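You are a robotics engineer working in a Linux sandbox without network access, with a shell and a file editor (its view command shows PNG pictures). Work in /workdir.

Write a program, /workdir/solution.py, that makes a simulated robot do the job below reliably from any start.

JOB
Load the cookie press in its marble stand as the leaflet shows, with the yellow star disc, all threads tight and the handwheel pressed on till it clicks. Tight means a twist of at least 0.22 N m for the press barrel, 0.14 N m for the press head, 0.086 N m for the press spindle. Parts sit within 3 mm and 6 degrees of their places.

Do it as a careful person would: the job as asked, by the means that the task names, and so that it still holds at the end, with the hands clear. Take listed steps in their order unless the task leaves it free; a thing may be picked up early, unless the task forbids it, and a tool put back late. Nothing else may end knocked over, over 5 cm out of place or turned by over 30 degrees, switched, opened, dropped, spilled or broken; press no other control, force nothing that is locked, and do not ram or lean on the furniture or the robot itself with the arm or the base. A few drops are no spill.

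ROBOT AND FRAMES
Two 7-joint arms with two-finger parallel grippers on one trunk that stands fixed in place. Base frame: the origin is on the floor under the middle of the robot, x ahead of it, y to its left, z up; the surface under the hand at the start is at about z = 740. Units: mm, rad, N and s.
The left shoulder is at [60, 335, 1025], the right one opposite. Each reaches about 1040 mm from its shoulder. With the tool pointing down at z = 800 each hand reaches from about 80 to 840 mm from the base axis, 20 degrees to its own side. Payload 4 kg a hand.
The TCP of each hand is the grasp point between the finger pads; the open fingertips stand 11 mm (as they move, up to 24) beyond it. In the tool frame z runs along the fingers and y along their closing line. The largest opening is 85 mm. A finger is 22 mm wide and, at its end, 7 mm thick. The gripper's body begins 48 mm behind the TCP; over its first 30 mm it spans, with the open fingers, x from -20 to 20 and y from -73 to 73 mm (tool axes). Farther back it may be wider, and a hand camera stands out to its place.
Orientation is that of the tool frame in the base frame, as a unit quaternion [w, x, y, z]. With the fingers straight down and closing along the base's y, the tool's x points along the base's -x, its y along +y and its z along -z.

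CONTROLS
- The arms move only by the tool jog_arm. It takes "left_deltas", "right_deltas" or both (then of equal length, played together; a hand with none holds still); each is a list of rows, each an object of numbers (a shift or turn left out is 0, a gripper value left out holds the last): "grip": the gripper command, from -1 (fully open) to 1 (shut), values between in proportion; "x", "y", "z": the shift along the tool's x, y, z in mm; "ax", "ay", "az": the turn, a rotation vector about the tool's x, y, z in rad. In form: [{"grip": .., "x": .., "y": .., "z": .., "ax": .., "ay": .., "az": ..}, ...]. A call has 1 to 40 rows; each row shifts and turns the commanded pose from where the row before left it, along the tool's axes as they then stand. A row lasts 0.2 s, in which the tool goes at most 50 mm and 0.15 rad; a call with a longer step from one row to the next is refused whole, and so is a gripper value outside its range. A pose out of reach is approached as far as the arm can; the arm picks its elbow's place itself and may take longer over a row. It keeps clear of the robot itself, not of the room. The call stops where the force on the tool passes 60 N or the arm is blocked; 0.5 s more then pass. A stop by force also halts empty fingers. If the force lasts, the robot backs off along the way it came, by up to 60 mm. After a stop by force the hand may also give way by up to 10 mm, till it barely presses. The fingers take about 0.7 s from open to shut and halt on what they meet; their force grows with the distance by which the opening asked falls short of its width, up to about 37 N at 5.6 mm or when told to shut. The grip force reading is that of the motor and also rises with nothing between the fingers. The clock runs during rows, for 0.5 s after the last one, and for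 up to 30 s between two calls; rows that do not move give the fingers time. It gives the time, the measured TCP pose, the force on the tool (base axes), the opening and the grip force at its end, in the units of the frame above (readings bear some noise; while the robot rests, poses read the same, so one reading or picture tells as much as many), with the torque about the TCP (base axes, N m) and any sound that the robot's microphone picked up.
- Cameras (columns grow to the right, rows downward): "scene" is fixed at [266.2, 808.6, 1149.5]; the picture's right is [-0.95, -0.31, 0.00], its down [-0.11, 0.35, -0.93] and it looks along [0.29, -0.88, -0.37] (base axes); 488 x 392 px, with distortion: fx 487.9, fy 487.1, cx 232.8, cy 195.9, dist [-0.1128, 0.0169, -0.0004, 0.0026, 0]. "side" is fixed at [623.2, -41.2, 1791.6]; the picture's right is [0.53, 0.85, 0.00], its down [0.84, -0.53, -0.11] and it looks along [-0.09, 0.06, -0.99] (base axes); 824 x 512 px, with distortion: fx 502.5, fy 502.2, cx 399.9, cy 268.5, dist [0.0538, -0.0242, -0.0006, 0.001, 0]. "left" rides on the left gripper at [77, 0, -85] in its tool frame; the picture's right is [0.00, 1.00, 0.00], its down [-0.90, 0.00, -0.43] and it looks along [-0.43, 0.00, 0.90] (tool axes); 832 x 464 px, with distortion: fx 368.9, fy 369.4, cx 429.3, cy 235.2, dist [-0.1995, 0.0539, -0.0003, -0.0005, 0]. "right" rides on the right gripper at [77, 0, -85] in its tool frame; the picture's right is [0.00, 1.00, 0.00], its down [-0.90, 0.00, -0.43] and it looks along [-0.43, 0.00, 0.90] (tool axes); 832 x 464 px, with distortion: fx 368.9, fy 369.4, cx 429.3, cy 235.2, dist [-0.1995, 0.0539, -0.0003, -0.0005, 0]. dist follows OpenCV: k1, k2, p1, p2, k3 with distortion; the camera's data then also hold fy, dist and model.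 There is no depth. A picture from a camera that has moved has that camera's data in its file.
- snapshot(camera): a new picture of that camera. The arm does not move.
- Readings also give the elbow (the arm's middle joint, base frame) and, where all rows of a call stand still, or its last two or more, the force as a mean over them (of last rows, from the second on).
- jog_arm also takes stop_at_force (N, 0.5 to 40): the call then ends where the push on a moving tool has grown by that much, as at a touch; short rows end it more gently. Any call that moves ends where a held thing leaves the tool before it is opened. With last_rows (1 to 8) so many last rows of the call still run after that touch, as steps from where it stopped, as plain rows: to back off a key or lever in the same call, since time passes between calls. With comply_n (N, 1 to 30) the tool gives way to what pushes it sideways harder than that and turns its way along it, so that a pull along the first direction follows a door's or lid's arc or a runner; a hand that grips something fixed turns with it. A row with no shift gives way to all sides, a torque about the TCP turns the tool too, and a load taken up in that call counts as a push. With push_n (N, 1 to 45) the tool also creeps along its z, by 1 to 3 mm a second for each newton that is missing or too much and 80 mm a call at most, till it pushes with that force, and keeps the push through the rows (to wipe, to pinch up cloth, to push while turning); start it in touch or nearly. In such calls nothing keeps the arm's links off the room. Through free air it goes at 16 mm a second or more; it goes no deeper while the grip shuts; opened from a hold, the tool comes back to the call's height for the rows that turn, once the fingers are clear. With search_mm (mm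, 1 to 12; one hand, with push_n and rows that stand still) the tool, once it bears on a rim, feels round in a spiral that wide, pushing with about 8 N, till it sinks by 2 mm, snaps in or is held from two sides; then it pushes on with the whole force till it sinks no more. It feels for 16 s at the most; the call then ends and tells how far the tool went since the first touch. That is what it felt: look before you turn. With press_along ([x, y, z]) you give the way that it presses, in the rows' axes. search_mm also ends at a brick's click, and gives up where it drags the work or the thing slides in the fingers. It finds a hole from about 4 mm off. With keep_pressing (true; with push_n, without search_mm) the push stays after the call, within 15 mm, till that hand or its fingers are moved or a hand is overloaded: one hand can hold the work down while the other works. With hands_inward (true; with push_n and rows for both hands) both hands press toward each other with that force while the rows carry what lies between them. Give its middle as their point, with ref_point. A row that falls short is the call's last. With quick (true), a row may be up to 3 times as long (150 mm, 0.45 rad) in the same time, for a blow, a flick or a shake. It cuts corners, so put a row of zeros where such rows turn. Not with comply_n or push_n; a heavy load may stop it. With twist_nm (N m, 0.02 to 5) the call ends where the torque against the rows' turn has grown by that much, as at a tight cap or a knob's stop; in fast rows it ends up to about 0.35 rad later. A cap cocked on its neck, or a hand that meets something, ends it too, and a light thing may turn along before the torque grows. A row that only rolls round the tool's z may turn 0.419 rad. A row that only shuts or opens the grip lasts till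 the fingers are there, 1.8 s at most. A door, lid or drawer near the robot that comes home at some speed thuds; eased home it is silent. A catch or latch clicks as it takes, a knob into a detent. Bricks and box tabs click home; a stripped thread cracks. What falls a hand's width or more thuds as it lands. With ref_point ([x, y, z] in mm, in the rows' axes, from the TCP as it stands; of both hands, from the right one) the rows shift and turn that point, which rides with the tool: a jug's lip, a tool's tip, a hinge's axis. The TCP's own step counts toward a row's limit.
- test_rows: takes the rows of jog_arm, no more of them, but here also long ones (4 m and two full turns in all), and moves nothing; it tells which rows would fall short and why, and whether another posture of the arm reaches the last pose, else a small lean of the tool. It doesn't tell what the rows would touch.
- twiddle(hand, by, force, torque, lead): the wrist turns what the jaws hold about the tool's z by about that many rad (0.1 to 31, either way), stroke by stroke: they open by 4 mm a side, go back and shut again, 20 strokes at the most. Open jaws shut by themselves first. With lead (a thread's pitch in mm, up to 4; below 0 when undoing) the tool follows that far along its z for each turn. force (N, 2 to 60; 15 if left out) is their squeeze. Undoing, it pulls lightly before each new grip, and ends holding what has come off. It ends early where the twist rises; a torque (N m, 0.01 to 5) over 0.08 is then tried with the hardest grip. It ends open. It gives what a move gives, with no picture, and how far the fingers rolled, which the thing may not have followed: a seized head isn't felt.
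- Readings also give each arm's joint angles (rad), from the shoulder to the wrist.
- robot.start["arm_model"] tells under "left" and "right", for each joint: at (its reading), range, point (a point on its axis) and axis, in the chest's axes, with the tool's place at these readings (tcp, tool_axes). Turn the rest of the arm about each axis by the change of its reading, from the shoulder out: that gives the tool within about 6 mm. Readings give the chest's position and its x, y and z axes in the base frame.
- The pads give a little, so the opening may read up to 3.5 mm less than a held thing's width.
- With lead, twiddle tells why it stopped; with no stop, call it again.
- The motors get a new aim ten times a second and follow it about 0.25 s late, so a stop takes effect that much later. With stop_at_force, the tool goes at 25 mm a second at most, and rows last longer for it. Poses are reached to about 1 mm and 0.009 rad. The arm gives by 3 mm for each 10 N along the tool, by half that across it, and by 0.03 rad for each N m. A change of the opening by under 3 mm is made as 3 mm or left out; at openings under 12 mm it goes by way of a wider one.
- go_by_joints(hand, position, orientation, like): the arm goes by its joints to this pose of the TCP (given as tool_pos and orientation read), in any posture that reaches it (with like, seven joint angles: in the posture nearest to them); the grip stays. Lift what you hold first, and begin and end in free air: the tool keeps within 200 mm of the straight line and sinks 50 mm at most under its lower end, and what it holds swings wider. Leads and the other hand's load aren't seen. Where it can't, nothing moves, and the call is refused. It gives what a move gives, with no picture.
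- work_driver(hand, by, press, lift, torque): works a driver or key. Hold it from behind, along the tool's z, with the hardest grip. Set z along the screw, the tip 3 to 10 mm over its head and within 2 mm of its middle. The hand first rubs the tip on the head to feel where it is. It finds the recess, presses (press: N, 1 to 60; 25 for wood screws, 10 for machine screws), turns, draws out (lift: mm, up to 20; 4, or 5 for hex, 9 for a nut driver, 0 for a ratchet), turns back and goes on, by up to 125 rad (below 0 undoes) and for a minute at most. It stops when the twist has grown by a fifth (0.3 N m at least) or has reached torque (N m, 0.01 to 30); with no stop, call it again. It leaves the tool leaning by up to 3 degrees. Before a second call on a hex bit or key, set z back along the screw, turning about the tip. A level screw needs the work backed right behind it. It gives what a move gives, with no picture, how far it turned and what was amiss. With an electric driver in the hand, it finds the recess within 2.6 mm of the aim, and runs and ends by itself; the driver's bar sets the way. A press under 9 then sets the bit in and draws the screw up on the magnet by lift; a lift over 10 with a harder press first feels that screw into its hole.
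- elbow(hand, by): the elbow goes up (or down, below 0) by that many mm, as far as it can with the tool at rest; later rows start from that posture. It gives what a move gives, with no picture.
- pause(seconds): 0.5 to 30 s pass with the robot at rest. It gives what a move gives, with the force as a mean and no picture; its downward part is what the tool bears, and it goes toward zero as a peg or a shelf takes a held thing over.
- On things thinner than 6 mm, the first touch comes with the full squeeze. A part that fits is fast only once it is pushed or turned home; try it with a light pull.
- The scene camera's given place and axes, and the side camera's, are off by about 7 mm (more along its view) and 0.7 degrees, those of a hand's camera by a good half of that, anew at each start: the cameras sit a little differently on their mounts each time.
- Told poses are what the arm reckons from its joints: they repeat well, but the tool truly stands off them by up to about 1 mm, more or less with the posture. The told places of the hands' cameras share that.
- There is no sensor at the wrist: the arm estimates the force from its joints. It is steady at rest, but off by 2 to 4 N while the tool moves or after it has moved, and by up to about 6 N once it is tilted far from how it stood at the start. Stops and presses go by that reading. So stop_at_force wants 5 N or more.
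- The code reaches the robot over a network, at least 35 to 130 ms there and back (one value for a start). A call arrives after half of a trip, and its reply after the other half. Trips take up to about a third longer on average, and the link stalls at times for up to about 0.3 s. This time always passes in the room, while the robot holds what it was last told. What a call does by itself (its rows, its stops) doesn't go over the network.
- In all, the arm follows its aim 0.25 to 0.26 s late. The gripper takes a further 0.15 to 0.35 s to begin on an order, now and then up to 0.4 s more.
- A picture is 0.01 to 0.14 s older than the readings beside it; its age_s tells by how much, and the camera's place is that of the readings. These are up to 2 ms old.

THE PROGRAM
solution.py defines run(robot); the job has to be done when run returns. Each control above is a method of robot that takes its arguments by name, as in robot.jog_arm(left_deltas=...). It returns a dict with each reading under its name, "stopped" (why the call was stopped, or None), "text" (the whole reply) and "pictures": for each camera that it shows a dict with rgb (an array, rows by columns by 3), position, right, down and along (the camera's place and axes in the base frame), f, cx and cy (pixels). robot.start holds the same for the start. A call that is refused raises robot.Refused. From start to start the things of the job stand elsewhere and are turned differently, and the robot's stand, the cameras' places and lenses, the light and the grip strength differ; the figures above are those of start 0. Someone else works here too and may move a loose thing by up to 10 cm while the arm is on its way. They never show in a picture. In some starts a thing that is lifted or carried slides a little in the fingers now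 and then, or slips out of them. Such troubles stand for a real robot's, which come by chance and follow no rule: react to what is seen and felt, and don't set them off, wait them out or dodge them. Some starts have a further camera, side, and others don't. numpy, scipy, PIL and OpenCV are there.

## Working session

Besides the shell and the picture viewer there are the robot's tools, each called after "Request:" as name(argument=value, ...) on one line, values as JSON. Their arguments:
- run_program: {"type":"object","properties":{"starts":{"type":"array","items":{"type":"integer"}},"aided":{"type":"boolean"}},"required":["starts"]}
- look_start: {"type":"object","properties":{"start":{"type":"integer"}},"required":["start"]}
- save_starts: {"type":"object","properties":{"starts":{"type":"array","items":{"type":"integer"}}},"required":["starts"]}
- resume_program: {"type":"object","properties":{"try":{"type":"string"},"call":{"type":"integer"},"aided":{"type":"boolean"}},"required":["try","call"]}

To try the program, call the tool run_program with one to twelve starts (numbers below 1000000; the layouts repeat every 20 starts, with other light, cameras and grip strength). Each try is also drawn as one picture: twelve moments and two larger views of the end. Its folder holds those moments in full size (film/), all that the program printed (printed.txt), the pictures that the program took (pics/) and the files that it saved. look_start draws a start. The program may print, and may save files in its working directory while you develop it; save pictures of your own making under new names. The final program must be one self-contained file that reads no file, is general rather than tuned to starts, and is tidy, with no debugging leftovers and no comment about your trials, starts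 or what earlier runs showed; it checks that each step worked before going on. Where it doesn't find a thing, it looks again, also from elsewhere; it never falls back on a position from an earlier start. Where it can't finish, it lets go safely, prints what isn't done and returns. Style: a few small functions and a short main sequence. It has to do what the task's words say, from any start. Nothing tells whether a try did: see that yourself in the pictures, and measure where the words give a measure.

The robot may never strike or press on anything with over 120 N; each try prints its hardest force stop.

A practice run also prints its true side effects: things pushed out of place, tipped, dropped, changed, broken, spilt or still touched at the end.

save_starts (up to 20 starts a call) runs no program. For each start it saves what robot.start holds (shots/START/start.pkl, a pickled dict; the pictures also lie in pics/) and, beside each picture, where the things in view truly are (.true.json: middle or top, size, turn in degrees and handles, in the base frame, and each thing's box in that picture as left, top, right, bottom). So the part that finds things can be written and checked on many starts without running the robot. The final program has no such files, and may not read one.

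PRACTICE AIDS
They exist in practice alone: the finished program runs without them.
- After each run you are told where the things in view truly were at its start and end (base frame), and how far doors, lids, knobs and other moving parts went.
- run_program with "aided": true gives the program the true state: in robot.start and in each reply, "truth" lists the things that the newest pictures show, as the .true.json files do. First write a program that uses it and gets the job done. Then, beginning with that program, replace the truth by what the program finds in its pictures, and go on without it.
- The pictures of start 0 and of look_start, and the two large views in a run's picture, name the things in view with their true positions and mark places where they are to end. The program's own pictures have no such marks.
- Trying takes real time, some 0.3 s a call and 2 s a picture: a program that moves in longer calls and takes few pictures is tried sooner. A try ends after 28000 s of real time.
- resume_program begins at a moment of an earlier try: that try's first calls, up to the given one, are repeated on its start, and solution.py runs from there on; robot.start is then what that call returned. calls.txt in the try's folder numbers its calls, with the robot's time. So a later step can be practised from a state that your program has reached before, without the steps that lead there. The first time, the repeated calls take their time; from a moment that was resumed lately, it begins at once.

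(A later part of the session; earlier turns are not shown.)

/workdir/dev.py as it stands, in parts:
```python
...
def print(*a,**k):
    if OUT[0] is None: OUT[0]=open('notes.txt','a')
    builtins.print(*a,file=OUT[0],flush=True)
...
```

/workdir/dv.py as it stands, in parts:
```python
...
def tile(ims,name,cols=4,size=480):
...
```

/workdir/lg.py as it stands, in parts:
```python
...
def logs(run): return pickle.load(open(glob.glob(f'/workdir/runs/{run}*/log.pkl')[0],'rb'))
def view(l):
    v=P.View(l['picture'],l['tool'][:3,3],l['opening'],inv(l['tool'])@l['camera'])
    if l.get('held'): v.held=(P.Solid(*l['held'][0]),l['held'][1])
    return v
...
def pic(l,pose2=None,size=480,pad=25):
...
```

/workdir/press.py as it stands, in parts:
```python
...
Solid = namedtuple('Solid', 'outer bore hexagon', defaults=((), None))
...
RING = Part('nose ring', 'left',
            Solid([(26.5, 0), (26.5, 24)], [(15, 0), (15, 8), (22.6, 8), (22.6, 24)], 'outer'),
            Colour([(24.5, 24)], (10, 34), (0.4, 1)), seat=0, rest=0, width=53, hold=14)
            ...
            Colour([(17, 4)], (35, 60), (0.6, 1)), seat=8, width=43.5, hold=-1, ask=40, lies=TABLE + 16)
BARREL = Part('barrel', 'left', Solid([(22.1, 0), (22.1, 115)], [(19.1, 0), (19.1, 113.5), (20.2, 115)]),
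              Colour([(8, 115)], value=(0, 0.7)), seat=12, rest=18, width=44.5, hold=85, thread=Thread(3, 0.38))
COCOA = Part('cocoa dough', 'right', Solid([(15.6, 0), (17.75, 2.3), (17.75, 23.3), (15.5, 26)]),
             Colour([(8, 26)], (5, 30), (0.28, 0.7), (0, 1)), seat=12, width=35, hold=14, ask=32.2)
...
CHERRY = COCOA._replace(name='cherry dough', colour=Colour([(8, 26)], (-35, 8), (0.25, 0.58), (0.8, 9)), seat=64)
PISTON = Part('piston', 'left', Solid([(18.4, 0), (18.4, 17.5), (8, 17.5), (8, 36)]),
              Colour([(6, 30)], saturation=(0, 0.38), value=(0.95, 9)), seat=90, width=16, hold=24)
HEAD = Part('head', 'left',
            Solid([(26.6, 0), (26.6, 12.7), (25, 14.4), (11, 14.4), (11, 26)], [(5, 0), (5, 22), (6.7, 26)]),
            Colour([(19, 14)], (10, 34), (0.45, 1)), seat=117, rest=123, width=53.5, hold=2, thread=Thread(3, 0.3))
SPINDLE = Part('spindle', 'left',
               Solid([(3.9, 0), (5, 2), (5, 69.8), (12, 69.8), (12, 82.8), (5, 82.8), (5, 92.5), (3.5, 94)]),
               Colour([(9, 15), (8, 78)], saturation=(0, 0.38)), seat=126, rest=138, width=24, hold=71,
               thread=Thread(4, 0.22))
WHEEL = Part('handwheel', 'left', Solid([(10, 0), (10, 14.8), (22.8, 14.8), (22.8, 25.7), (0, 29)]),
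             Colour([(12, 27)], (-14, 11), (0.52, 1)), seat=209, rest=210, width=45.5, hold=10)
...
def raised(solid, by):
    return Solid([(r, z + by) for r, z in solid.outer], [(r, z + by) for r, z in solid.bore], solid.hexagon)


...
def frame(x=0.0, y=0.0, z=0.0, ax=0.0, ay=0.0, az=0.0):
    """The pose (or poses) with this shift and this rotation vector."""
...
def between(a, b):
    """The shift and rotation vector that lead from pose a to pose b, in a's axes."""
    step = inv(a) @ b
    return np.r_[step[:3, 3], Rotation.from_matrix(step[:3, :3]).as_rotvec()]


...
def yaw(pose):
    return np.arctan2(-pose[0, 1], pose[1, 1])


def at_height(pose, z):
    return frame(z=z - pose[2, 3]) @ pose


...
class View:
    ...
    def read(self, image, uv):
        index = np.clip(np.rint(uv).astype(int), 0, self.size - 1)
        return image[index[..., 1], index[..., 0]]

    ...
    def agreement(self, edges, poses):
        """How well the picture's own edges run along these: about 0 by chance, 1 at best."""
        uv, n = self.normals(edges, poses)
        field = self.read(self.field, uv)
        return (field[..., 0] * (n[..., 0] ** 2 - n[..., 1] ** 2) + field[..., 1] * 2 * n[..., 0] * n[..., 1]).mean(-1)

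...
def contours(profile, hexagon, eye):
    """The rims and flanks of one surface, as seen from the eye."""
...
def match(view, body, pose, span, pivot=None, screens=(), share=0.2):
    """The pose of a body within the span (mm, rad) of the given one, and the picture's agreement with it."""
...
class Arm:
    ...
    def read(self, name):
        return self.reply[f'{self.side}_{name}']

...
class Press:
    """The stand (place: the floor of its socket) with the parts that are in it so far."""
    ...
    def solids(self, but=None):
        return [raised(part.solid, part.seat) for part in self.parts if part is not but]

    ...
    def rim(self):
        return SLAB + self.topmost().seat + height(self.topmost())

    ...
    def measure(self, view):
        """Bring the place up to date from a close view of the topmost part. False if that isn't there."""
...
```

View /workdir/start0/pics/000_left.png

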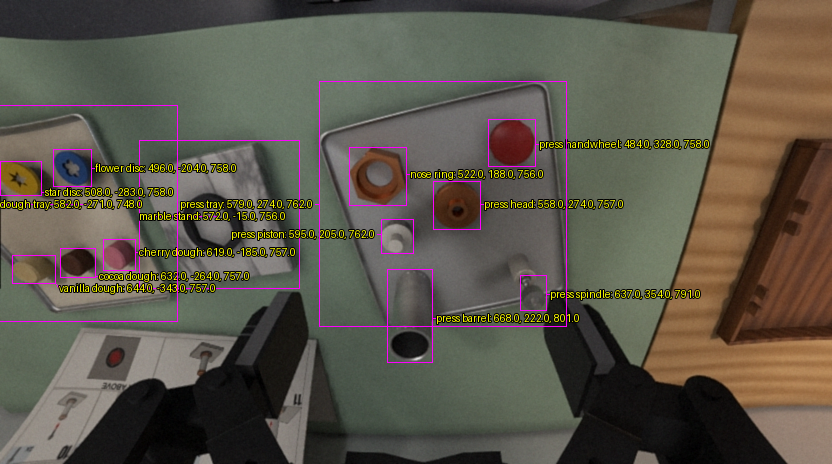

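View /workdir/start0/pics/000_scene.png

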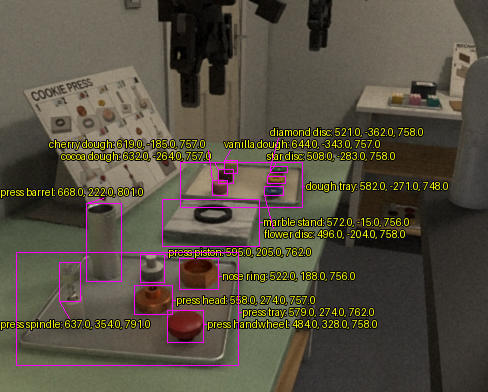

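```bash
cd /workdir && cat dv.py; ls runs/021_start9; cat runs/021_start9/notes.txt | grep -v '^      \[' | tail -120 | cut -c1-170
```

```text
import pickle,glob,json,cv2,numpy as np
np.set_printoptions(precision=2,suppress=True,linewidth=200)
def start(s): return pickle.load(open(f'/workdir/shots/{s}/start.pkl','rb'))
def truth(s):
    T={}
    for f in glob.glob(f'/workdir/shots/{s}/pics/*.true.json'):
        for t in json.load(open(f))['things']: T[t['name']]=t
    return T
def load(a):
    r,n=a.split('/'); return pickle.load(open(glob.glob(f'/workdir/runs/{r}*/{n}.pkl')[0],'rb'))
def draw(v,uv,uv2=None,sc=4,pad=14,txt=None,box=None):
    B=uv if box is None else box
    x0,y0=np.maximum(B.min(0)-pad,0).astype(int); x1,y1=(B.max(0)+pad).astype(int)
    im=v.lens['rgb'][:,:,::-1].astype(float); im=np.clip(255*(im/np.percentile(im,99.5))**.8,0,255).astype(np.uint8)[y0:y1,x0:x1]
    if im.size==0: return np.zeros((10,10,3),np.uint8)
    if sc is None or sc>30: sc=(sc or 480)/max(im.shape[:2])
    im=cv2.resize(im,None,fx=sc,fy=sc,interpolation=cv2.INTER_CUBIC)
    for U,c in((uv,(0,255,0)),(uv2,(255,0,255))):
        if U is not None:
            for u in U: cv2.circle(im,tuple(np.round((u-[x0,y0]+.5)*sc-.5).astype(int)),1,c,-1)
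    if txt: cv2.putText(im,txt,(3,16),0,.55,(0,255,255),2)
    return im
def tile(ims,name,cols=4,size=480):
    out=[]
    for im in ims:
        f=size/max(im.shape[:2])
        if abs(f-1)>.02: im=cv2.resize(im,None,fx=f,fy=f,interpolation=cv2.INTER_AREA)
        o=np.zeros((size,size,3),np.uint8); im=im[:size,:size]; o[:im.shape[0],:im.shape[1]]=im; out.append(o)
    while len(out)%cols: out.append(out[0]*0)
    cv2.imwrite('/workdir/tmp/'+name+'.png',np.vstack([np.hstack(out[i:i+cols]) for i in range(0,len(out),cols)]))
calls.txt
film
film.png
log.pkl
notes.txt
pics
printed.txt
solution.py
 725.0 [506] scan spindle 2 (489.3 106.8 744.1 yaw -0.0) 0.38
         TRUE [597.0, -56.0] [888.0, 982.0] yaw -126.0 tilt 0 stand ([597.0, -56.0], -13.0) est None
 729.1 [509] scan spindle 3 (660.2 309.9 741.7 yaw 0.0) 0.40
         TRUE [597.0, -56.0] [888.0, 982.0] yaw -126.0 tilt 0 stand ([597.0, -56.0], -13.0) est None
 736.0 [514] hover spindle [-0.02 1.63 -0.00 | -0.00 0.00 0.00] [0.31, 0.15, 0.31] True 0.31
         TRUE [597.0, -56.0] [888.0, 982.0] yaw -126.0 tilt 0 stand ([597.0, -56.0], -13.0) est [658.6 309.6 744. ]
 740.2 [518] around spindle [-0.29 -0.18 -0.00 | -0.00 -0.00 0.00] [0.37] True 0.37
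         TRUE [597.0, -56.0] [888.0, 982.0] yaw -126.0 tilt 0 stand ([597.0, -56.0], -13.0) est [658.9 309.3 744. ]
 741.7 [519] gripped spindle 0.00 37.40 [-0.68 0.06 0.16 | 0.04 -0.18 0.09]
!!!  741.7 [519] spindle: the fingers missed it
!!!   lies ([597.0, -56.0, 935.0], 'tilt', 0)
 761.9 [528] inspect spindle [-0.74 -0.28 0.33 | 0.03 0.17 0.00] False 0.44
         TRUE [597.0, -56.0] [888.0, 982.0] yaw -126.0 tilt 0 stand ([597.0, -56.0], -13.0) est [597.6 -57.1 888.3]
 765.5 [531] scan spindle 0 (659.5 309.7 741.7 yaw 0.0) 0.34
         TRUE [597.0, -56.0] [888.0, 982.0] yaw -126.0 tilt 0 stand ([597.0, -56.0], -13.0) est None
 769.2 [534] scan spindle 1 (660.0 309.5 743.0 yaw 0.0) 0.25
         TRUE [597.0, -56.0] [888.0, 982.0] yaw -126.0 tilt 0 stand ([597.0, -56.0], -13.0) est None
 773.1 [537] scan spindle 2 (489.6 105.4 744.3 yaw -0.0) 0.36
         TRUE [597.0, -56.0] [888.0, 982.0] yaw -126.0 tilt 0 stand ([597.0, -56.0], -13.0) est None
 777.5 [540] scan spindle 3 (660.3 310.0 741.8 yaw 0.0) 0.38
         TRUE [597.0, -56.0] [888.0, 982.0] yaw -126.0 tilt 0 stand ([597.0, -56.0], -13.0) est None
 784.5 [545] hover spindle [-0.95 -0.61 -0.00 | 0.00 -0.00 0.00] [0.34, 0.17, 0.37] True 0.34
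         TRUE [597.0, -56.0] [888.0, 982.0] yaw -126.0 tilt 0 stand ([597.0, -56.0], -13.0) est [659.4 309.2 744. ]
 789.3 [549] around spindle [-0.08 0.05 -0.00 | 0.00 -0.00 0.00] [0.37] True 0.37
         TRUE [597.0, -56.0] [888.0, 982.0] yaw -126.0 tilt 0 stand ([597.0, -56.0], -13.0) est [659.3 309.3 744. ]
 790.8 [550] gripped spindle 0.00 32.90 [0.03 0.03 0.08 | -0.16 -0.11 0.31]
!!!  790.8 [550] spindle: the fingers missed it
!!!   lies ([597.0, -56.0, 935.0], 'tilt', 0)
 809.5 [559] inspect spindle [-0.28 -0.36 0.71 | -0.18 -0.09 0.00] True 0.39
         TRUE [597.0, -56.0] [888.0, 982.0] yaw -126.0 tilt 0 stand ([597.0, -56.0], -13.0) est [598.  -57.1 888.7]
 812.8 [562] scan spindle 0 (659.4 309.8 741.5 yaw 0.0) 0.33
         TRUE [597.0, -56.0] [888.0, 982.0] yaw -126.0 tilt 0 stand ([597.0, -56.0], -13.0) est None
 816.5 [565] scan spindle 1 (659.7 309.6 742.6 yaw 0.0) 0.29
         TRUE [597.0, -56.0] [888.0, 982.0] yaw -126.0 tilt 0 stand ([597.0, -56.0], -13.0) est None
 820.3 [568] scan spindle 2 (488.8 107.5 744.0 yaw -0.0) 0.41
         TRUE [597.0, -56.0] [888.0, 982.0] yaw -126.0 tilt 0 stand ([597.0, -56.0], -13.0) est None
 824.8 [571] scan spindle 3 (659.4 310.0 742.2 yaw 0.0) 0.38
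         TRUE [597.0, -56.0] [888.0, 982.0] yaw -126.0 tilt 0 stand ([597.0, -56.0], -13.0) est None
 832.3 [576] hover spindle [0.08 -0.72 -0.00 | 0.00 -0.00 0.00] [0.33, 0.19, 0.35] True 0.33
         TRUE [597.0, -56.0] [888.0, 982.0] yaw -126.0 tilt 0 stand ([597.0, -56.0], -13.0) est [659.6 309.3 744. ]
 836.4 [580] around spindle [-0.28 -0.20 -0.00 | 0.00 -0.00 0.00] [0.38] True 0.38
         TRUE [597.0, -56.0] [888.0, 982.0] yaw -126.0 tilt 0 stand ([597.0, -56.0], -13.0) est [659.4 309.1 744. ]
 837.9 [581] gripped spindle 0.00 37.70 [-0.25 0.20 0.11 | -0.05 -0.10 0.30]
!!!  837.9 [581] spindle: the fingers missed it
!!!   lies ([597.0, -56.0, 935.0], 'tilt', 0)
 856.6 [590] inspect spindle [-0.33 -0.27 0.39 | -0.10 0.08 0.00] False 0.42
         TRUE [597.0, -56.0] [888.0, 982.0] yaw -126.0 tilt 0 stand ([597.0, -56.0], -13.0) est [597.9 -57.  888.4]
 860.7 [593] scan spindle 0 (658.9 309.7 742.6 yaw 0.0) 0.32
         TRUE [597.0, -56.0] [888.0, 982.0] yaw -126.0 tilt 0 stand ([597.0, -56.0], -13.0) est None
 865.1 [596] scan spindle 1 (659.8 309.3 743.4 yaw 0.0) 0.29
         TRUE [597.0, -56.0] [888.0, 982.0] yaw -126.0 tilt 0 stand ([597.0, -56.0], -13.0) est None
 869.6 [599] scan spindle 2 (489.6 106.3 744.5 yaw -0.0) 0.38
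         TRUE [597.0, -56.0] [888.0, 982.0] yaw -126.0 tilt 0 stand ([597.0, -56.0], -13.0) est None
 874.6 [602] scan spindle 3 (660.2 309.9 741.4 yaw 0.0) 0.40
         TRUE [597.0, -56.0] [888.0, 982.0] yaw -126.0 tilt 0 stand ([597.0, -56.0], -13.0) est None
 881.3 [607] hover spindle [-1.11 0.42 -0.00 | 0.00 -0.00 0.00] [0.32, 0.23, 0.31] True 0.32
         TRUE [597.0, -56.0] [888.0, 982.0] yaw -126.0 tilt 0 stand ([597.0, -56.0], -13.0) est [659.2 309.3 744. ]
 885.5 [611] around spindle [-0.07 0.14 -0.00 | 0.00 -0.00 0.00] [0.2] True 0.20
         TRUE [597.0, -56.0] [888.0, 982.0] yaw -126.0 tilt 0 stand ([597.0, -56.0], -13.0) est [659.1 309.3 744. ]
!!!  885.5 [611] spindle: it is no longer between the fingers
!!!   lies ([597.0, -56.0, 935.0], 'tilt', 0)
 903.9 [620] inspect spindle [-0.95 -0.07 0.06 | 0.11 0.23 0.00] True 0.41
         TRUE [597.0, -56.0] [888.0, 982.0] yaw -126.0 tilt 0 stand ([597.0, -56.0], -13.0) est [597.3 -57.  888.1]
 908.0 [623] scan spindle 0 (659.2 309.5 742.7 yaw 0.0) 0.32
         TRUE [597.0, -56.0] [888.0, 982.0] yaw -126.0 tilt 0 stand ([597.0, -56.0], -13.0) est None
 911.7 [626] scan spindle 1 (659.5 309.6 743.1 yaw 0.0) 0.30
         TRUE [597.0, -56.0] [888.0, 982.0] yaw -126.0 tilt 0 stand ([597.0, -56.0], -13.0) est None
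 916.4 [629] scan spindle 2 (488.3 105.5 743.9 yaw -0.0) 0.38
         TRUE [597.0, -56.0] [888.0, 982.0] yaw -126.0 tilt 0 stand ([597.0, -56.0], -13.0) est None
 921.6 [632] scan spindle 3 (660.5 309.7 741.7 yaw 0.0) 0.39
         TRUE [597.0, -56.0] [888.0, 982.0] yaw -126.0 tilt 0 stand ([597.0, -56.0], -13.0) est None
 928.8 [637] hover spindle [0.16 1.99 -0.00 | -0.00 -0.00 0.00] [0.3, 0.17, 0.31] True 0.30
         TRUE [597.0, -56.0] [888.0, 982.0] yaw -126.0 tilt 0 stand ([597.0, -56.0], -13.0) est [658.5 309.6 744. ]
 934.2 [641] scan spindle 4 (659.9 309.4 742.6 yaw 0.0) 0.36
         TRUE [597.0, -56.0] [888.0, 982.0] yaw -126.0 tilt 0 stand ([597.0, -56.0], -13.0) est None
 941.0 [646] hover spindle [0.54 1.07 -0.00 | 0.00 -0.00 0.00] [0.34, 0.18, 0.35] True 0.34
         TRUE [597.0, -56.0] [888.0, 982.0] yaw -126.0 tilt 0 stand ([597.0, -56.0], -13.0) est [658.7 309.7 744. ]
 945.2 [650] around spindle [-0.33 0.02 -0.00 | -0.00 -0.00 0.00] [0.38] True 0.38
         TRUE [597.0, -56.0] [888.0, 982.0] yaw -126.0 tilt 0 stand ([597.0, -56.0], -13.0) est [658.8 309.4 744. ]
 946.7 [651] gripped spindle 0.00 33.60 [-0.28 0.43 0.22 | -0.12 -0.19 0.29]
!!!  946.7 [651] spindle: the fingers missed it
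!!!   lies ([597.0, -56.0, 935.0], 'tilt', 0)
 966.8 [660] inspect spindle [-0.77 0.16 0.69 | 0.13 0.11 -0.00] False 0.41
         TRUE [597.0, -56.0] [888.0, 982.0] yaw -126.0 tilt 0 stand ([597.0, -56.0], -13.0) est [597.4 -56.7 888.7]
 970.2 [663] scan spindle 0 (659.4 309.7 741.9 yaw 0.0) 0.35
         TRUE [597.0, -56.0] [888.0, 982.0] yaw -126.0 tilt 0 stand ([597.0, -56.0], -13.0) est None
 974.8 [666] scan spindle 1 (660.0 309.4 742.0 yaw 0.0) 0.26
         TRUE [597.0, -56.0] [888.0, 982.0] yaw -126.0 tilt 0 stand ([597.0, -56.0], -13.0) est None
 979.3 [669] scan spindle 2 (488.1 107.7 743.8 yaw -0.0) 0.38
         TRUE [597.0, -56.0] [888.0, 982.0] yaw -126.0 tilt 0 stand ([597.0, -56.0], -13.0) est None
 984.4 [672] scan spindle 3 (659.6 309.9 742.0 yaw 0.0) 0.39
         TRUE [597.0, -56.0] [888.0, 982.0] yaw -126.0 tilt 0 stand ([597.0, -56.0], -13.0) est None
 991.5 [677] hover spindle [-0.57 -0.71 -0.00 | -0.00 -0.00 0.00] [0.32, 0.16, 0.34] True 0.32
         TRUE [597.0, -56.0] [888.0, 982.0] yaw -126.0 tilt 0 stand ([597.0, -56.0], -13.0) est [659.2 309.1 744. ]
 995.6 [681] around spindle [-0.28 0.20 -0.00 | -0.00 -0.00 0.00] [0.37] True 0.37
         TRUE [597.0, -56.0] [888.0, 982.0] yaw -126.0 tilt 0 stand ([597.0, -56.0], -13.0) est [658.9 309.2 744. ]
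 997.1 [682] gripped spindle 0.00 34.30 [0.03 0.08 0.48 | 0.09 -0.21 0.51]
!!!  997.1 [682] spindle: the fingers missed it
!!!   lies ([597.0, -56.0, 935.0], 'tilt', 0)
1015.8 [691] inspect spindle [-1.02 0.21 0.47 | 0.12 0.23 -0.00] False 0.40
         TRUE [597.0, -56.0] [888.0, 982.0] yaw -126.0 tilt 0 stand ([597.0, -56.0], -13.0) est [597.1 -56.8 888.5]
1019.1 [694] scan spindle 0 (659.8 309.9 741.4 yaw 0.0) 0.34
         TRUE [597.0, -56.0] [888.0, 982.0] yaw -126.0 tilt 0 stand ([597.0, -56.0], -13.0) est None
1023.0 [697] scan spindle 1 (659.6 309.4 743.0 yaw 0.0) 0.27
         TRUE [597.0, -56.0] [888.0, 982.0] yaw -126.0 tilt 0 stand ([597.0, -56.0], -13.0) est None
1026.8 [700] scan spindle 2 (488.4 107.8 744.1 yaw -0.0) 0.37
         TRUE [597.0, -56.0] [888.0, 982.0] yaw -126.0 tilt 0 stand ([597.0, -56.0], -13.0) est None
1031.1 [703] scan spindle 3 (659.8 310.1 742.1 yaw 0.0) 0.40
         TRUE [597.0, -56.0] [888.0, 982.0] yaw -126.0 tilt 0 stand ([597.0, -56.0], -13.0) est None
1037.2 [708] hover spindle [-0.39 -0.69 -0.00 | 0.00 -0.00 0.00] [0.32, 0.16, 0.36] True 0.32
         TRUE [597.0, -56.0] [888.0, 982.0] yaw -126.0 tilt 0 stand ([597.0, -56.0], -13.0) est [659.6 309.3 744. ]
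1041.3 [712] around spindle [-0.48 -0.17 -0.00 | 0.00 -0.00 0.00] [0.37] True 0.37
         TRUE [597.0, -56.0] [888.0, 982.0] yaw -126.0 tilt 0 stand ([597.0, -56.0], -13.0) est [659.1 309.1 744. ]
1042.8 [713] gripped spindle 0.00 36.80 [-0.23 -0.40 -0.19 | 0.18 0.03 0.52]
!!! 1042.8 [713] spindle: the fingers missed it
!!!   lies ([597.0, -56.0, 935.0], 'tilt', 0)
1061.5 [722] inspect spindle [-0.55 0.10 0.35 | 0.18 0.17 0.00] False 0.40
         TRUE [597.0, -56.0] [888.0, 982.0] yaw -126.0 tilt 0 stand ([597.0, -56.0], -13.0) est [597.6 -56.7 888.4]
!!! 1061.5 [722] Stopped: the spindle could not be fitted. Not done: spindle, handwheel.
!!!   lies None
```

```bash
cd /workdir && python3 - <<'E'
import lg
for l in lg.logs('021_start9'):
    if 'spindle' in l['tag'] and l['n']<530: print(l['n'],l['tag'],l['score'])
E
python3 - <<'E'
import sys; sys.path.insert(0,'/workdir')
import lg,dv
L=[l for l in lg.logs('021_start9') if 'spindle' in l['tag'] and l['n']<530 and l['body']]
dv.tile([lg.pic(l) for l in L],'lg',cols=4,size=420)
E
```

```text
316 scan spindle 0.48626284081042487
324 hover spindle 0.5088884429955101
328 around spindle 0.5310282811754312
335 held spindle 0.3961427503520196
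338 held spindle 0.4771535352040775
425 inspect spindle 0.37519426505666087
430 scan spindle 0.3565030196147261
433 scan spindle 0.253520067869445
436 scan spindle 0.39270220031702285
439 scan spindle 0.40416510002691197
444 hover spindle 0.3464638242148282
448 around spindle 0.36757722757208017
458 inspect spindle 0.4328676890666739
461 scan spindle 0.34404227070263704
464 scan spindle 0.25847568799499565
467 scan spindle 0.359972900563421
470 scan spindle 0.3896435422331377
475 hover spindle 0.28167424583140643
479 scan spindle 0.3446135608729623
484 hover spindle 0.3007430064177754
488 around spindle 0.22364851317230183
497 inspect spindle 0.39804505865256806
500 scan spindle 0.3447713001269673
503 scan spindle 0.26318788286861317
506 scan spindle 0.37733957656313843
509 scan spindle 0.3984957664103678
514 hover spindle 0.30793828228932296
518 around spindle 0.3666181779105948
528 inspect spindle 0.4440259169146566
```

View /workdir/tmp/lg.png

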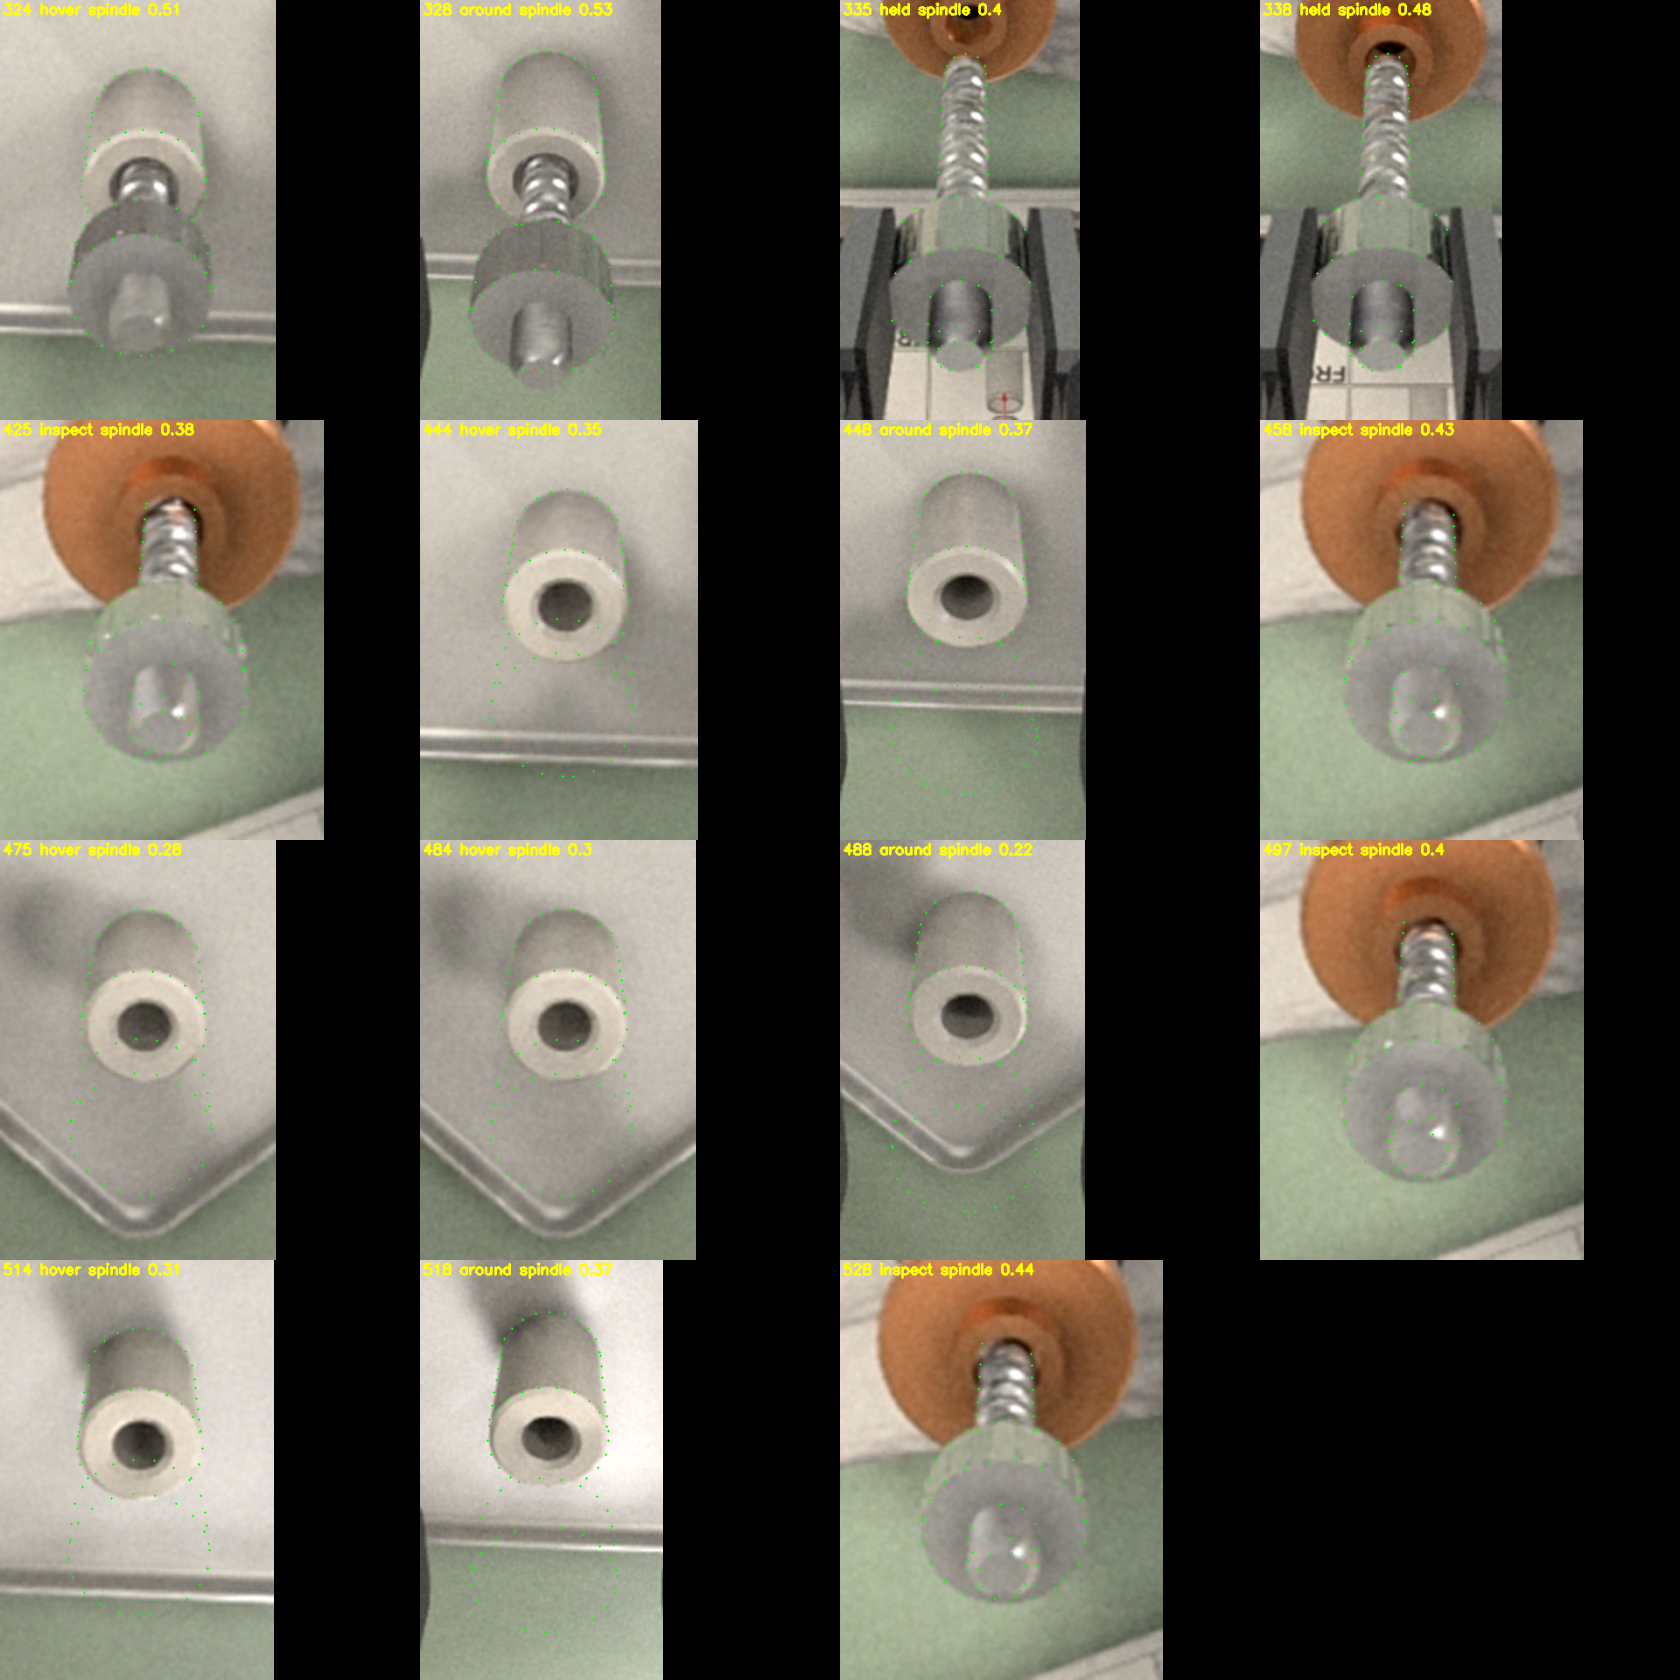

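```bash
cd /workdir && cp press.py press_v3.py && python3 - <<'E'
import re
s=open('press.py').read()
def rep(a,b):
    global s
    assert s.count(a)==1,(s.count(a),a)
    s=s.replace(a,b)
rep("[(15, 0), (15, 8), (22.6, 8), (22.6, 24)]","[(14.9, 0), (14.9, 7.9), (22.5, 7.9), (22.5, 24)]")
rep("Solid([(22.1, 0), (22.1, 115)], [(19.1, 0), (19.1, 113.5), (20.2, 115)])","Solid([(22, 0), (22, 115)], [(19, 0), (19, 113.5), (20.1, 115)])")
rep("Solid([(18.4, 0), (18.4, 17.5), (8, 17.5), (8, 36)])","Solid([(18.4, 0), (18.4, 17), (8, 17.5), (8, 35.6)])")
rep("[(26.6, 0), (26.6, 12.7), (25, 14.4)","[(26.5, 0), (26.5, 12.7), (25, 14.4)")
rep("(5, 69.8), (12, 69.8), (12, 82.8), (5, 82.8), (5, 92.5), (3.5, 94)","(5, 70), (12.1, 70), (12.1, 82.8), (5, 82.8), (5, 92), (3.5, 94)")
rep("Solid([(10, 0), (10, 14.8), (22.8, 14.8), (22.8, 25.7), (0, 29)])","Solid([(12, 0), (12, 14), (22.9, 14), (22.9, 25), (0, 29)])")
open('press.py','w').write(s)
E
cat > t_fix.py <<'E'
import lg,press as P,numpy as np,glob,os
from numpy.linalg import inv
runs=[os.path.basename(r) for r in sorted(glob.glob('runs/021_*'))]+['018_start13','018_start0','018_start4']
HOLDER=P.Solid([(13,0),(13,39.5)])
COLLAR=P.Solid([(12.1,70),(12.1,82.8)])
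for r in runs:
    L=lg.logs(r)
    for l in L:
        if l['tag'] in('hover spindle','around spindle') and l['n']<520:
            v=lg.view(l); out=[]
            for b,sc in(([COLLAR,HOLDER],()),([COLLAR],()),([P.SPINDLE.solid],[HOLDER])):
                p,s=P.match(v,b,l['pose']@P.frame(3,-2),(14 if 'hover' in l['tag'] else 4,)*2+(0.01,0,0,0),None,sc); out.append('%.2f %s'%(s,P.between(l['pose'],p)[:2].round(1)))
            print(r,l['n'],l['tag'],*out)
E
python3 t_fix.py
```

```text
021_start0 326 hover spindle 0.64 [0. 0.] 0.56 [0. 0.] 0.49 [0.1 0. ]
021_start0 330 around spindle 0.54 [-0.  0.] 0.37 [-0. -0.] 0.36 [-0.1 -0. ]
021_start1 402 hover spindle 0.69 [ 0. -0.] 0.66 [ 0.1 -0. ] 0.55 [ 0.1 -0. ]
021_start1 406 around spindle 0.53 [-0. -0.] 0.53 [ 0.2 -0. ] 0.57 [ 0.2 -0. ]
021_start2 319 hover spindle 0.60 [ 0. -0.] 0.56 [0.1 0.1] 0.56 [0.1 0. ]
021_start2 323 around spindle 0.60 [-0.  0.] 0.51 [0.1 0. ] 0.46 [0.1 0. ]
021_start3 328 hover spindle 0.64 [0. 0.] 0.62 [-0.1 -0. ] 0.55 [-0. -0.]
021_start3 332 around spindle 0.55 [0. 0.] 0.45 [0. 0.] 0.43 [ 0. -0.]
021_start4 433 hover spindle 0.67 [0.1 0. ] 0.59 [-0. -0.] 0.52 [-0. -0.]
021_start4 437 around spindle 0.60 [0.1 0. ] 0.49 [-0.  0.] 0.45 [-0.1 -0. ]
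021_start9 324 hover spindle 0.50 [ 0. -0.] 0.43 [ 0.1 -0. ] 0.41 [ 0.1 -0.1]
021_start9 328 around spindle 0.53 [0. 0.] 0.46 [ 0.1 -0.1] 0.40 [ 0.1 -0. ]
021_start9 444 hover spindle 0.35 [-0.  0.] 0.12 [ -7.8 -16. ] 0.12 [-7.   1.2]
021_start9 448 around spindle 0.37 [ 0. -0.] 0.02 [ 0.7 -5.1] 0.00 [4.7 0.9]
021_start9 475 hover spindle 0.29 [0. 0.] 0.15 [ 7.6 -1.1] 0.11 [7.7 1.3]
021_start9 484 hover spindle 0.30 [-0. -0.] 0.17 [ 7.2 -1.2] 0.14 [ 5.2 -0.5]
021_start9 488 around spindle 0.22 [ 0. -0.] -0.06 [ 1.  -4.5] -0.05 [ 0.8 -6.1]
021_start9 514 hover spindle 0.30 [-0. -0.] 0.09 [-7.2 -2.1] 0.10 [-6.9  1.9]
021_start9 518 around spindle 0.37 [ 0. -0.] 0.05 [ 3.  -2.6] -0.00 [ 4.2 -5.5]
018_start13 356 hover spindle 0.63 [0. 0.] 0.57 [-0.1 -0. ] 0.51 [ 0.1 -0.1]
018_start13 360 around spindle 0.57 [-0.  0.] 0.41 [-0. -0.] 0.37 [-0.  -0.1]
```

```bash
cd /workdir && cat > t_fix2.py <<'E'
import lg,press as P,numpy as np,glob,os
from numpy.linalg import inv
runs=[os.path.basename(r) for r in sorted(glob.glob('runs/021_*'))]
for r in runs:
    L=lg.logs(r); place=None
    for l in L:
        if l['tag']=='measure press': place=l['pose']
        if l['tag'].startswith('inspect') and 'dough' in l['tag']:
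            v=lg.view(l); pr=P.Press(); pr.place=P.frame(*place[:2,3],P.SLAB); pr.parts=[P.SOCKET,P.RING,P.DISC,P.BARREL]
            ok=pr.measure(v)
            seat=P.frame(z=P.BARREL.seat)@pr.place@P.frame(az=P.yaw(v.tool))
            e=np.array(P.contours(P.BARREL.solid.outer[-1:],False,None)); e2=np.array(P.contours(P.BARREL.solid.bore[-1:],False,None))
            print(r,l['n'],l['tag'],ok,[round(float(v.agreement(a,seat)),2) for a in np.array_split(e,6)],[round(float(v.agreement(a,seat)),2) for a in np.array_split(e2,6)])
E
python3 t_fix2.py
```

```text
Traceback (most recent call last):
  File "/workdir/t_fix2.py", line 9, in <module>
    v=lg.view(l); pr=P.Press(); pr.place=P.frame(*place[:2,3],P.SLAB); pr.parts=[P.SOCKET,P.RING,P.DISC,P.BARREL]
                                                  ~~~~~^^^^^^
TypeError: 'NoneType' object is not subscriptable
```

```bash
cd /workdir && sed -i "s/l\['tag'\]=='measure press'/l['tag'].startswith('measure press')/" t_fix2.py && python3 t_fix2.py
```

```text
021_start0 166 inspect cocoa dough True [0.5, 0.57, 0.77, 0.59, 0.49, 0.54] [0.84, 0.43, 0.96, 0.9, 0.53, 0.55]
021_start0 197 inspect vanilla dough True [0.52, 0.77, 0.74, 0.64, 0.54, 0.53] [0.82, 0.46, 0.94, 0.82, 0.41, 0.51]
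021_start0 228 inspect cherry dough True [0.5, 0.72, 0.82, 0.71, 0.56, 0.49] [0.85, 0.56, 0.82, 0.91, 0.43, 0.53]
021_start1 202 inspect cocoa dough True [0.29, 0.31, 0.68, 0.62, 0.43, 0.61] [0.65, 0.61, 0.94, 0.94, 0.67, 0.79]
021_start1 236 inspect vanilla dough True [0.32, 0.4, 0.72, 0.61, 0.43, 0.55] [0.6, 0.65, 0.85, 0.9, 0.72, 0.78]
021_start1 267 inspect cherry dough True [0.31, 0.67, 0.93, 0.95, 0.57, 0.22] [0.03, 0.83, 0.72, 0.75, 0.79, 0.01]
021_start2 159 inspect cocoa dough True [0.56, 0.42, 0.65, 0.77, 0.62, 0.51] [0.87, 0.59, 0.96, 0.89, 0.65, 0.82]
021_start2 190 inspect vanilla dough True [0.53, 0.45, 0.62, 0.73, 0.62, 0.52] [0.87, 0.57, 0.95, 0.88, 0.73, 0.8]
021_start2 221 inspect cherry dough True [0.59, 0.36, 0.75, 0.78, 0.62, 0.48] [0.87, 0.57, 0.97, 0.91, 0.68, 0.85]
021_start3 159 inspect cocoa dough True [0.38, 0.64, 0.75, 0.36, 0.56, 0.69] [0.7, 0.33, 0.91, 0.89, 0.65, 0.57]
021_start3 199 inspect vanilla dough True [0.39, 0.65, 0.8, 0.41, 0.55, 0.59] [0.67, 0.4, 0.88, 0.86, 0.66, 0.4]
021_start3 230 inspect cherry dough True [0.41, 0.69, 0.78, 0.31, 0.6, 0.6] [0.73, 0.4, 0.94, 0.89, 0.72, 0.54]
021_start4 240 inspect cocoa dough True [0.62, 0.82, 0.93, 0.48, 0.44, 0.7] [0.68, 0.66, 0.92, 0.76, 0.73, 0.6]
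021_start4 251 inspect cocoa dough True [0.63, 0.83, 0.94, 0.59, 0.46, 0.63] [0.61, 0.59, 0.94, 0.73, 0.77, 0.48]
021_start4 262 inspect cocoa dough True [0.66, 0.87, 0.94, 0.48, 0.52, 0.65] [0.71, 0.53, 0.89, 0.8, 0.88, 0.68]
021_start4 273 inspect cocoa dough True [0.65, 0.84, 0.93, 0.57, 0.49, 0.6] [0.86, 0.45, 0.95, 0.76, 0.73, 0.5]
021_start4 304 inspect vanilla dough True [0.68, 0.73, 0.94, 0.59, 0.55, 0.71] [0.72, 0.62, 0.84, 0.85, 0.63, 0.64]
021_start4 335 inspect cherry dough True [0.66, 0.75, 0.93, 0.56, 0.41, 0.6] [0.78, 0.66, 0.94, 0.8, 0.81, 0.72]
021_start9 164 inspect cocoa dough True [0.12, 0.43, 0.47, 0.76, 0.48, 0.5] [0.67, 0.22, 0.85, 0.77, 0.65, 0.41]
021_start9 195 inspect vanilla dough True [0.11, 0.4, 0.45, 0.74, 0.42, 0.5] [0.66, 0.25, 0.89, 0.79, 0.67, 0.32]
021_start9 226 inspect cherry dough True [0.18, 0.45, 0.41, 0.72, 0.4, 0.42] [0.6, 0.17, 0.89, 0.8, 0.62, 0.4]
```

```bash
cd /workdir && cat > t_fix2.py <<'E'
import lg,press as P,numpy as np,glob,os
from numpy.linalg import inv
runs=[os.path.basename(r) for r in sorted(glob.glob('runs/021_*'))]
for r in runs:
    L=lg.logs(r); place=None
    for l in L:
        if l['tag'].startswith('measure press'): place=l['pose']
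        if l['tag'].startswith('inspect') and 'dough' in l['tag']:
            v=lg.view(l); pr=P.Press(); pr.place=P.frame(*place[:2,3],P.SLAB); pr.parts=[P.SOCKET,P.RING,P.DISC,P.BARREL]
            out=[]
            for z,sp in((12,5),(10,4),(13,2)):
                middle=P.at_height(pr.place,pr.rim()-z)
                screens=[P.raised(s,P.SLAB-middle[2,3]) for s in pr.solids()]
                pose,score=P.match(v,[P.COCOA.solid],middle,(1,1,sp,0,0,0),P.frame(z=26)@middle,screens)
                out.append('%.2f top %.1f'%(score,pose[2,3]+26-pr.rim()))
            print(r,l['n'],l['tag'],*out,sep=' | ')
E
python3 t_fix2.py
```

```text
021_start0 | 166 | inspect cocoa dough | 0.43 top 9.0 | 0.43 top 10.5 | 0.44 top 10.7
021_start0 | 197 | inspect vanilla dough | 0.41 top 8.9 | 0.38 top 9.6 | 0.42 top 10.6
021_start0 | 228 | inspect cherry dough | 0.38 top 8.5 | 0.38 top 9.9 | 0.39 top 10.4
021_start1 | 202 | inspect cocoa dough | 0.29 top 7.4 | 0.06 top 11.9 | 0.10 top 11.0
021_start1 | 236 | inspect vanilla dough | 0.26 top 8.3 | 0.18 top 10.1 | 0.16 top 10.4
021_start1 | 267 | inspect cherry dough | 0.46 top 12.5 | 0.47 top 12.7 | 0.47 top 12.5
021_start2 | 159 | inspect cocoa dough | 0.42 top 9.4 | 0.42 top 9.7 | 0.44 top 10.3
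021_start2 | 190 | inspect vanilla dough | 0.42 top 8.3 | 0.31 top 10.7 | 0.42 top 9.8
021_start2 | 221 | inspect cherry dough | 0.39 top 8.7 | 0.29 top 9.9 | 0.39 top 9.6
021_start3 | 159 | inspect cocoa dough | 0.41 top 7.9 | 0.38 top 10.7 | 0.39 top 11.0
021_start3 | 199 | inspect vanilla dough | 0.37 top 7.4 | 0.36 top 10.3 | 0.38 top 10.8
021_start3 | 230 | inspect cherry dough | 0.34 top 8.1 | 0.32 top 10.5 | 0.33 top 10.8
021_start4 | 240 | inspect cocoa dough | 0.48 top 8.5 | 0.45 top 10.8 | 0.44 top 10.9
021_start4 | 251 | inspect cocoa dough | 0.46 top 8.4 | 0.43 top 10.7 | 0.42 top 10.8
021_start4 | 262 | inspect cocoa dough | 0.51 top 8.6 | 0.47 top 11.0 | 0.47 top 11.3
021_start4 | 273 | inspect cocoa dough | 0.49 top 8.0 | 0.44 top 10.4 | 0.44 top 10.9
021_start4 | 304 | inspect vanilla dough | 0.41 top 11.1 | 0.42 top 11.0 | 0.42 top 10.7
021_start4 | 335 | inspect cherry dough | 0.40 top 8.2 | 0.38 top 11.0 | 0.38 top 11.2
021_start9 | 164 | inspect cocoa dough | 0.34 top 7.7 | 0.33 top 9.5 | 0.34 top 10.2
021_start9 | 195 | inspect vanilla dough | 0.35 top 8.0 | 0.35 top 9.7 | 0.34 top 10.1
021_start9 | 226 | inspect cherry dough | 0.31 top 8.0 | 0.29 top 9.6 | 0.30 top 10.2
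```

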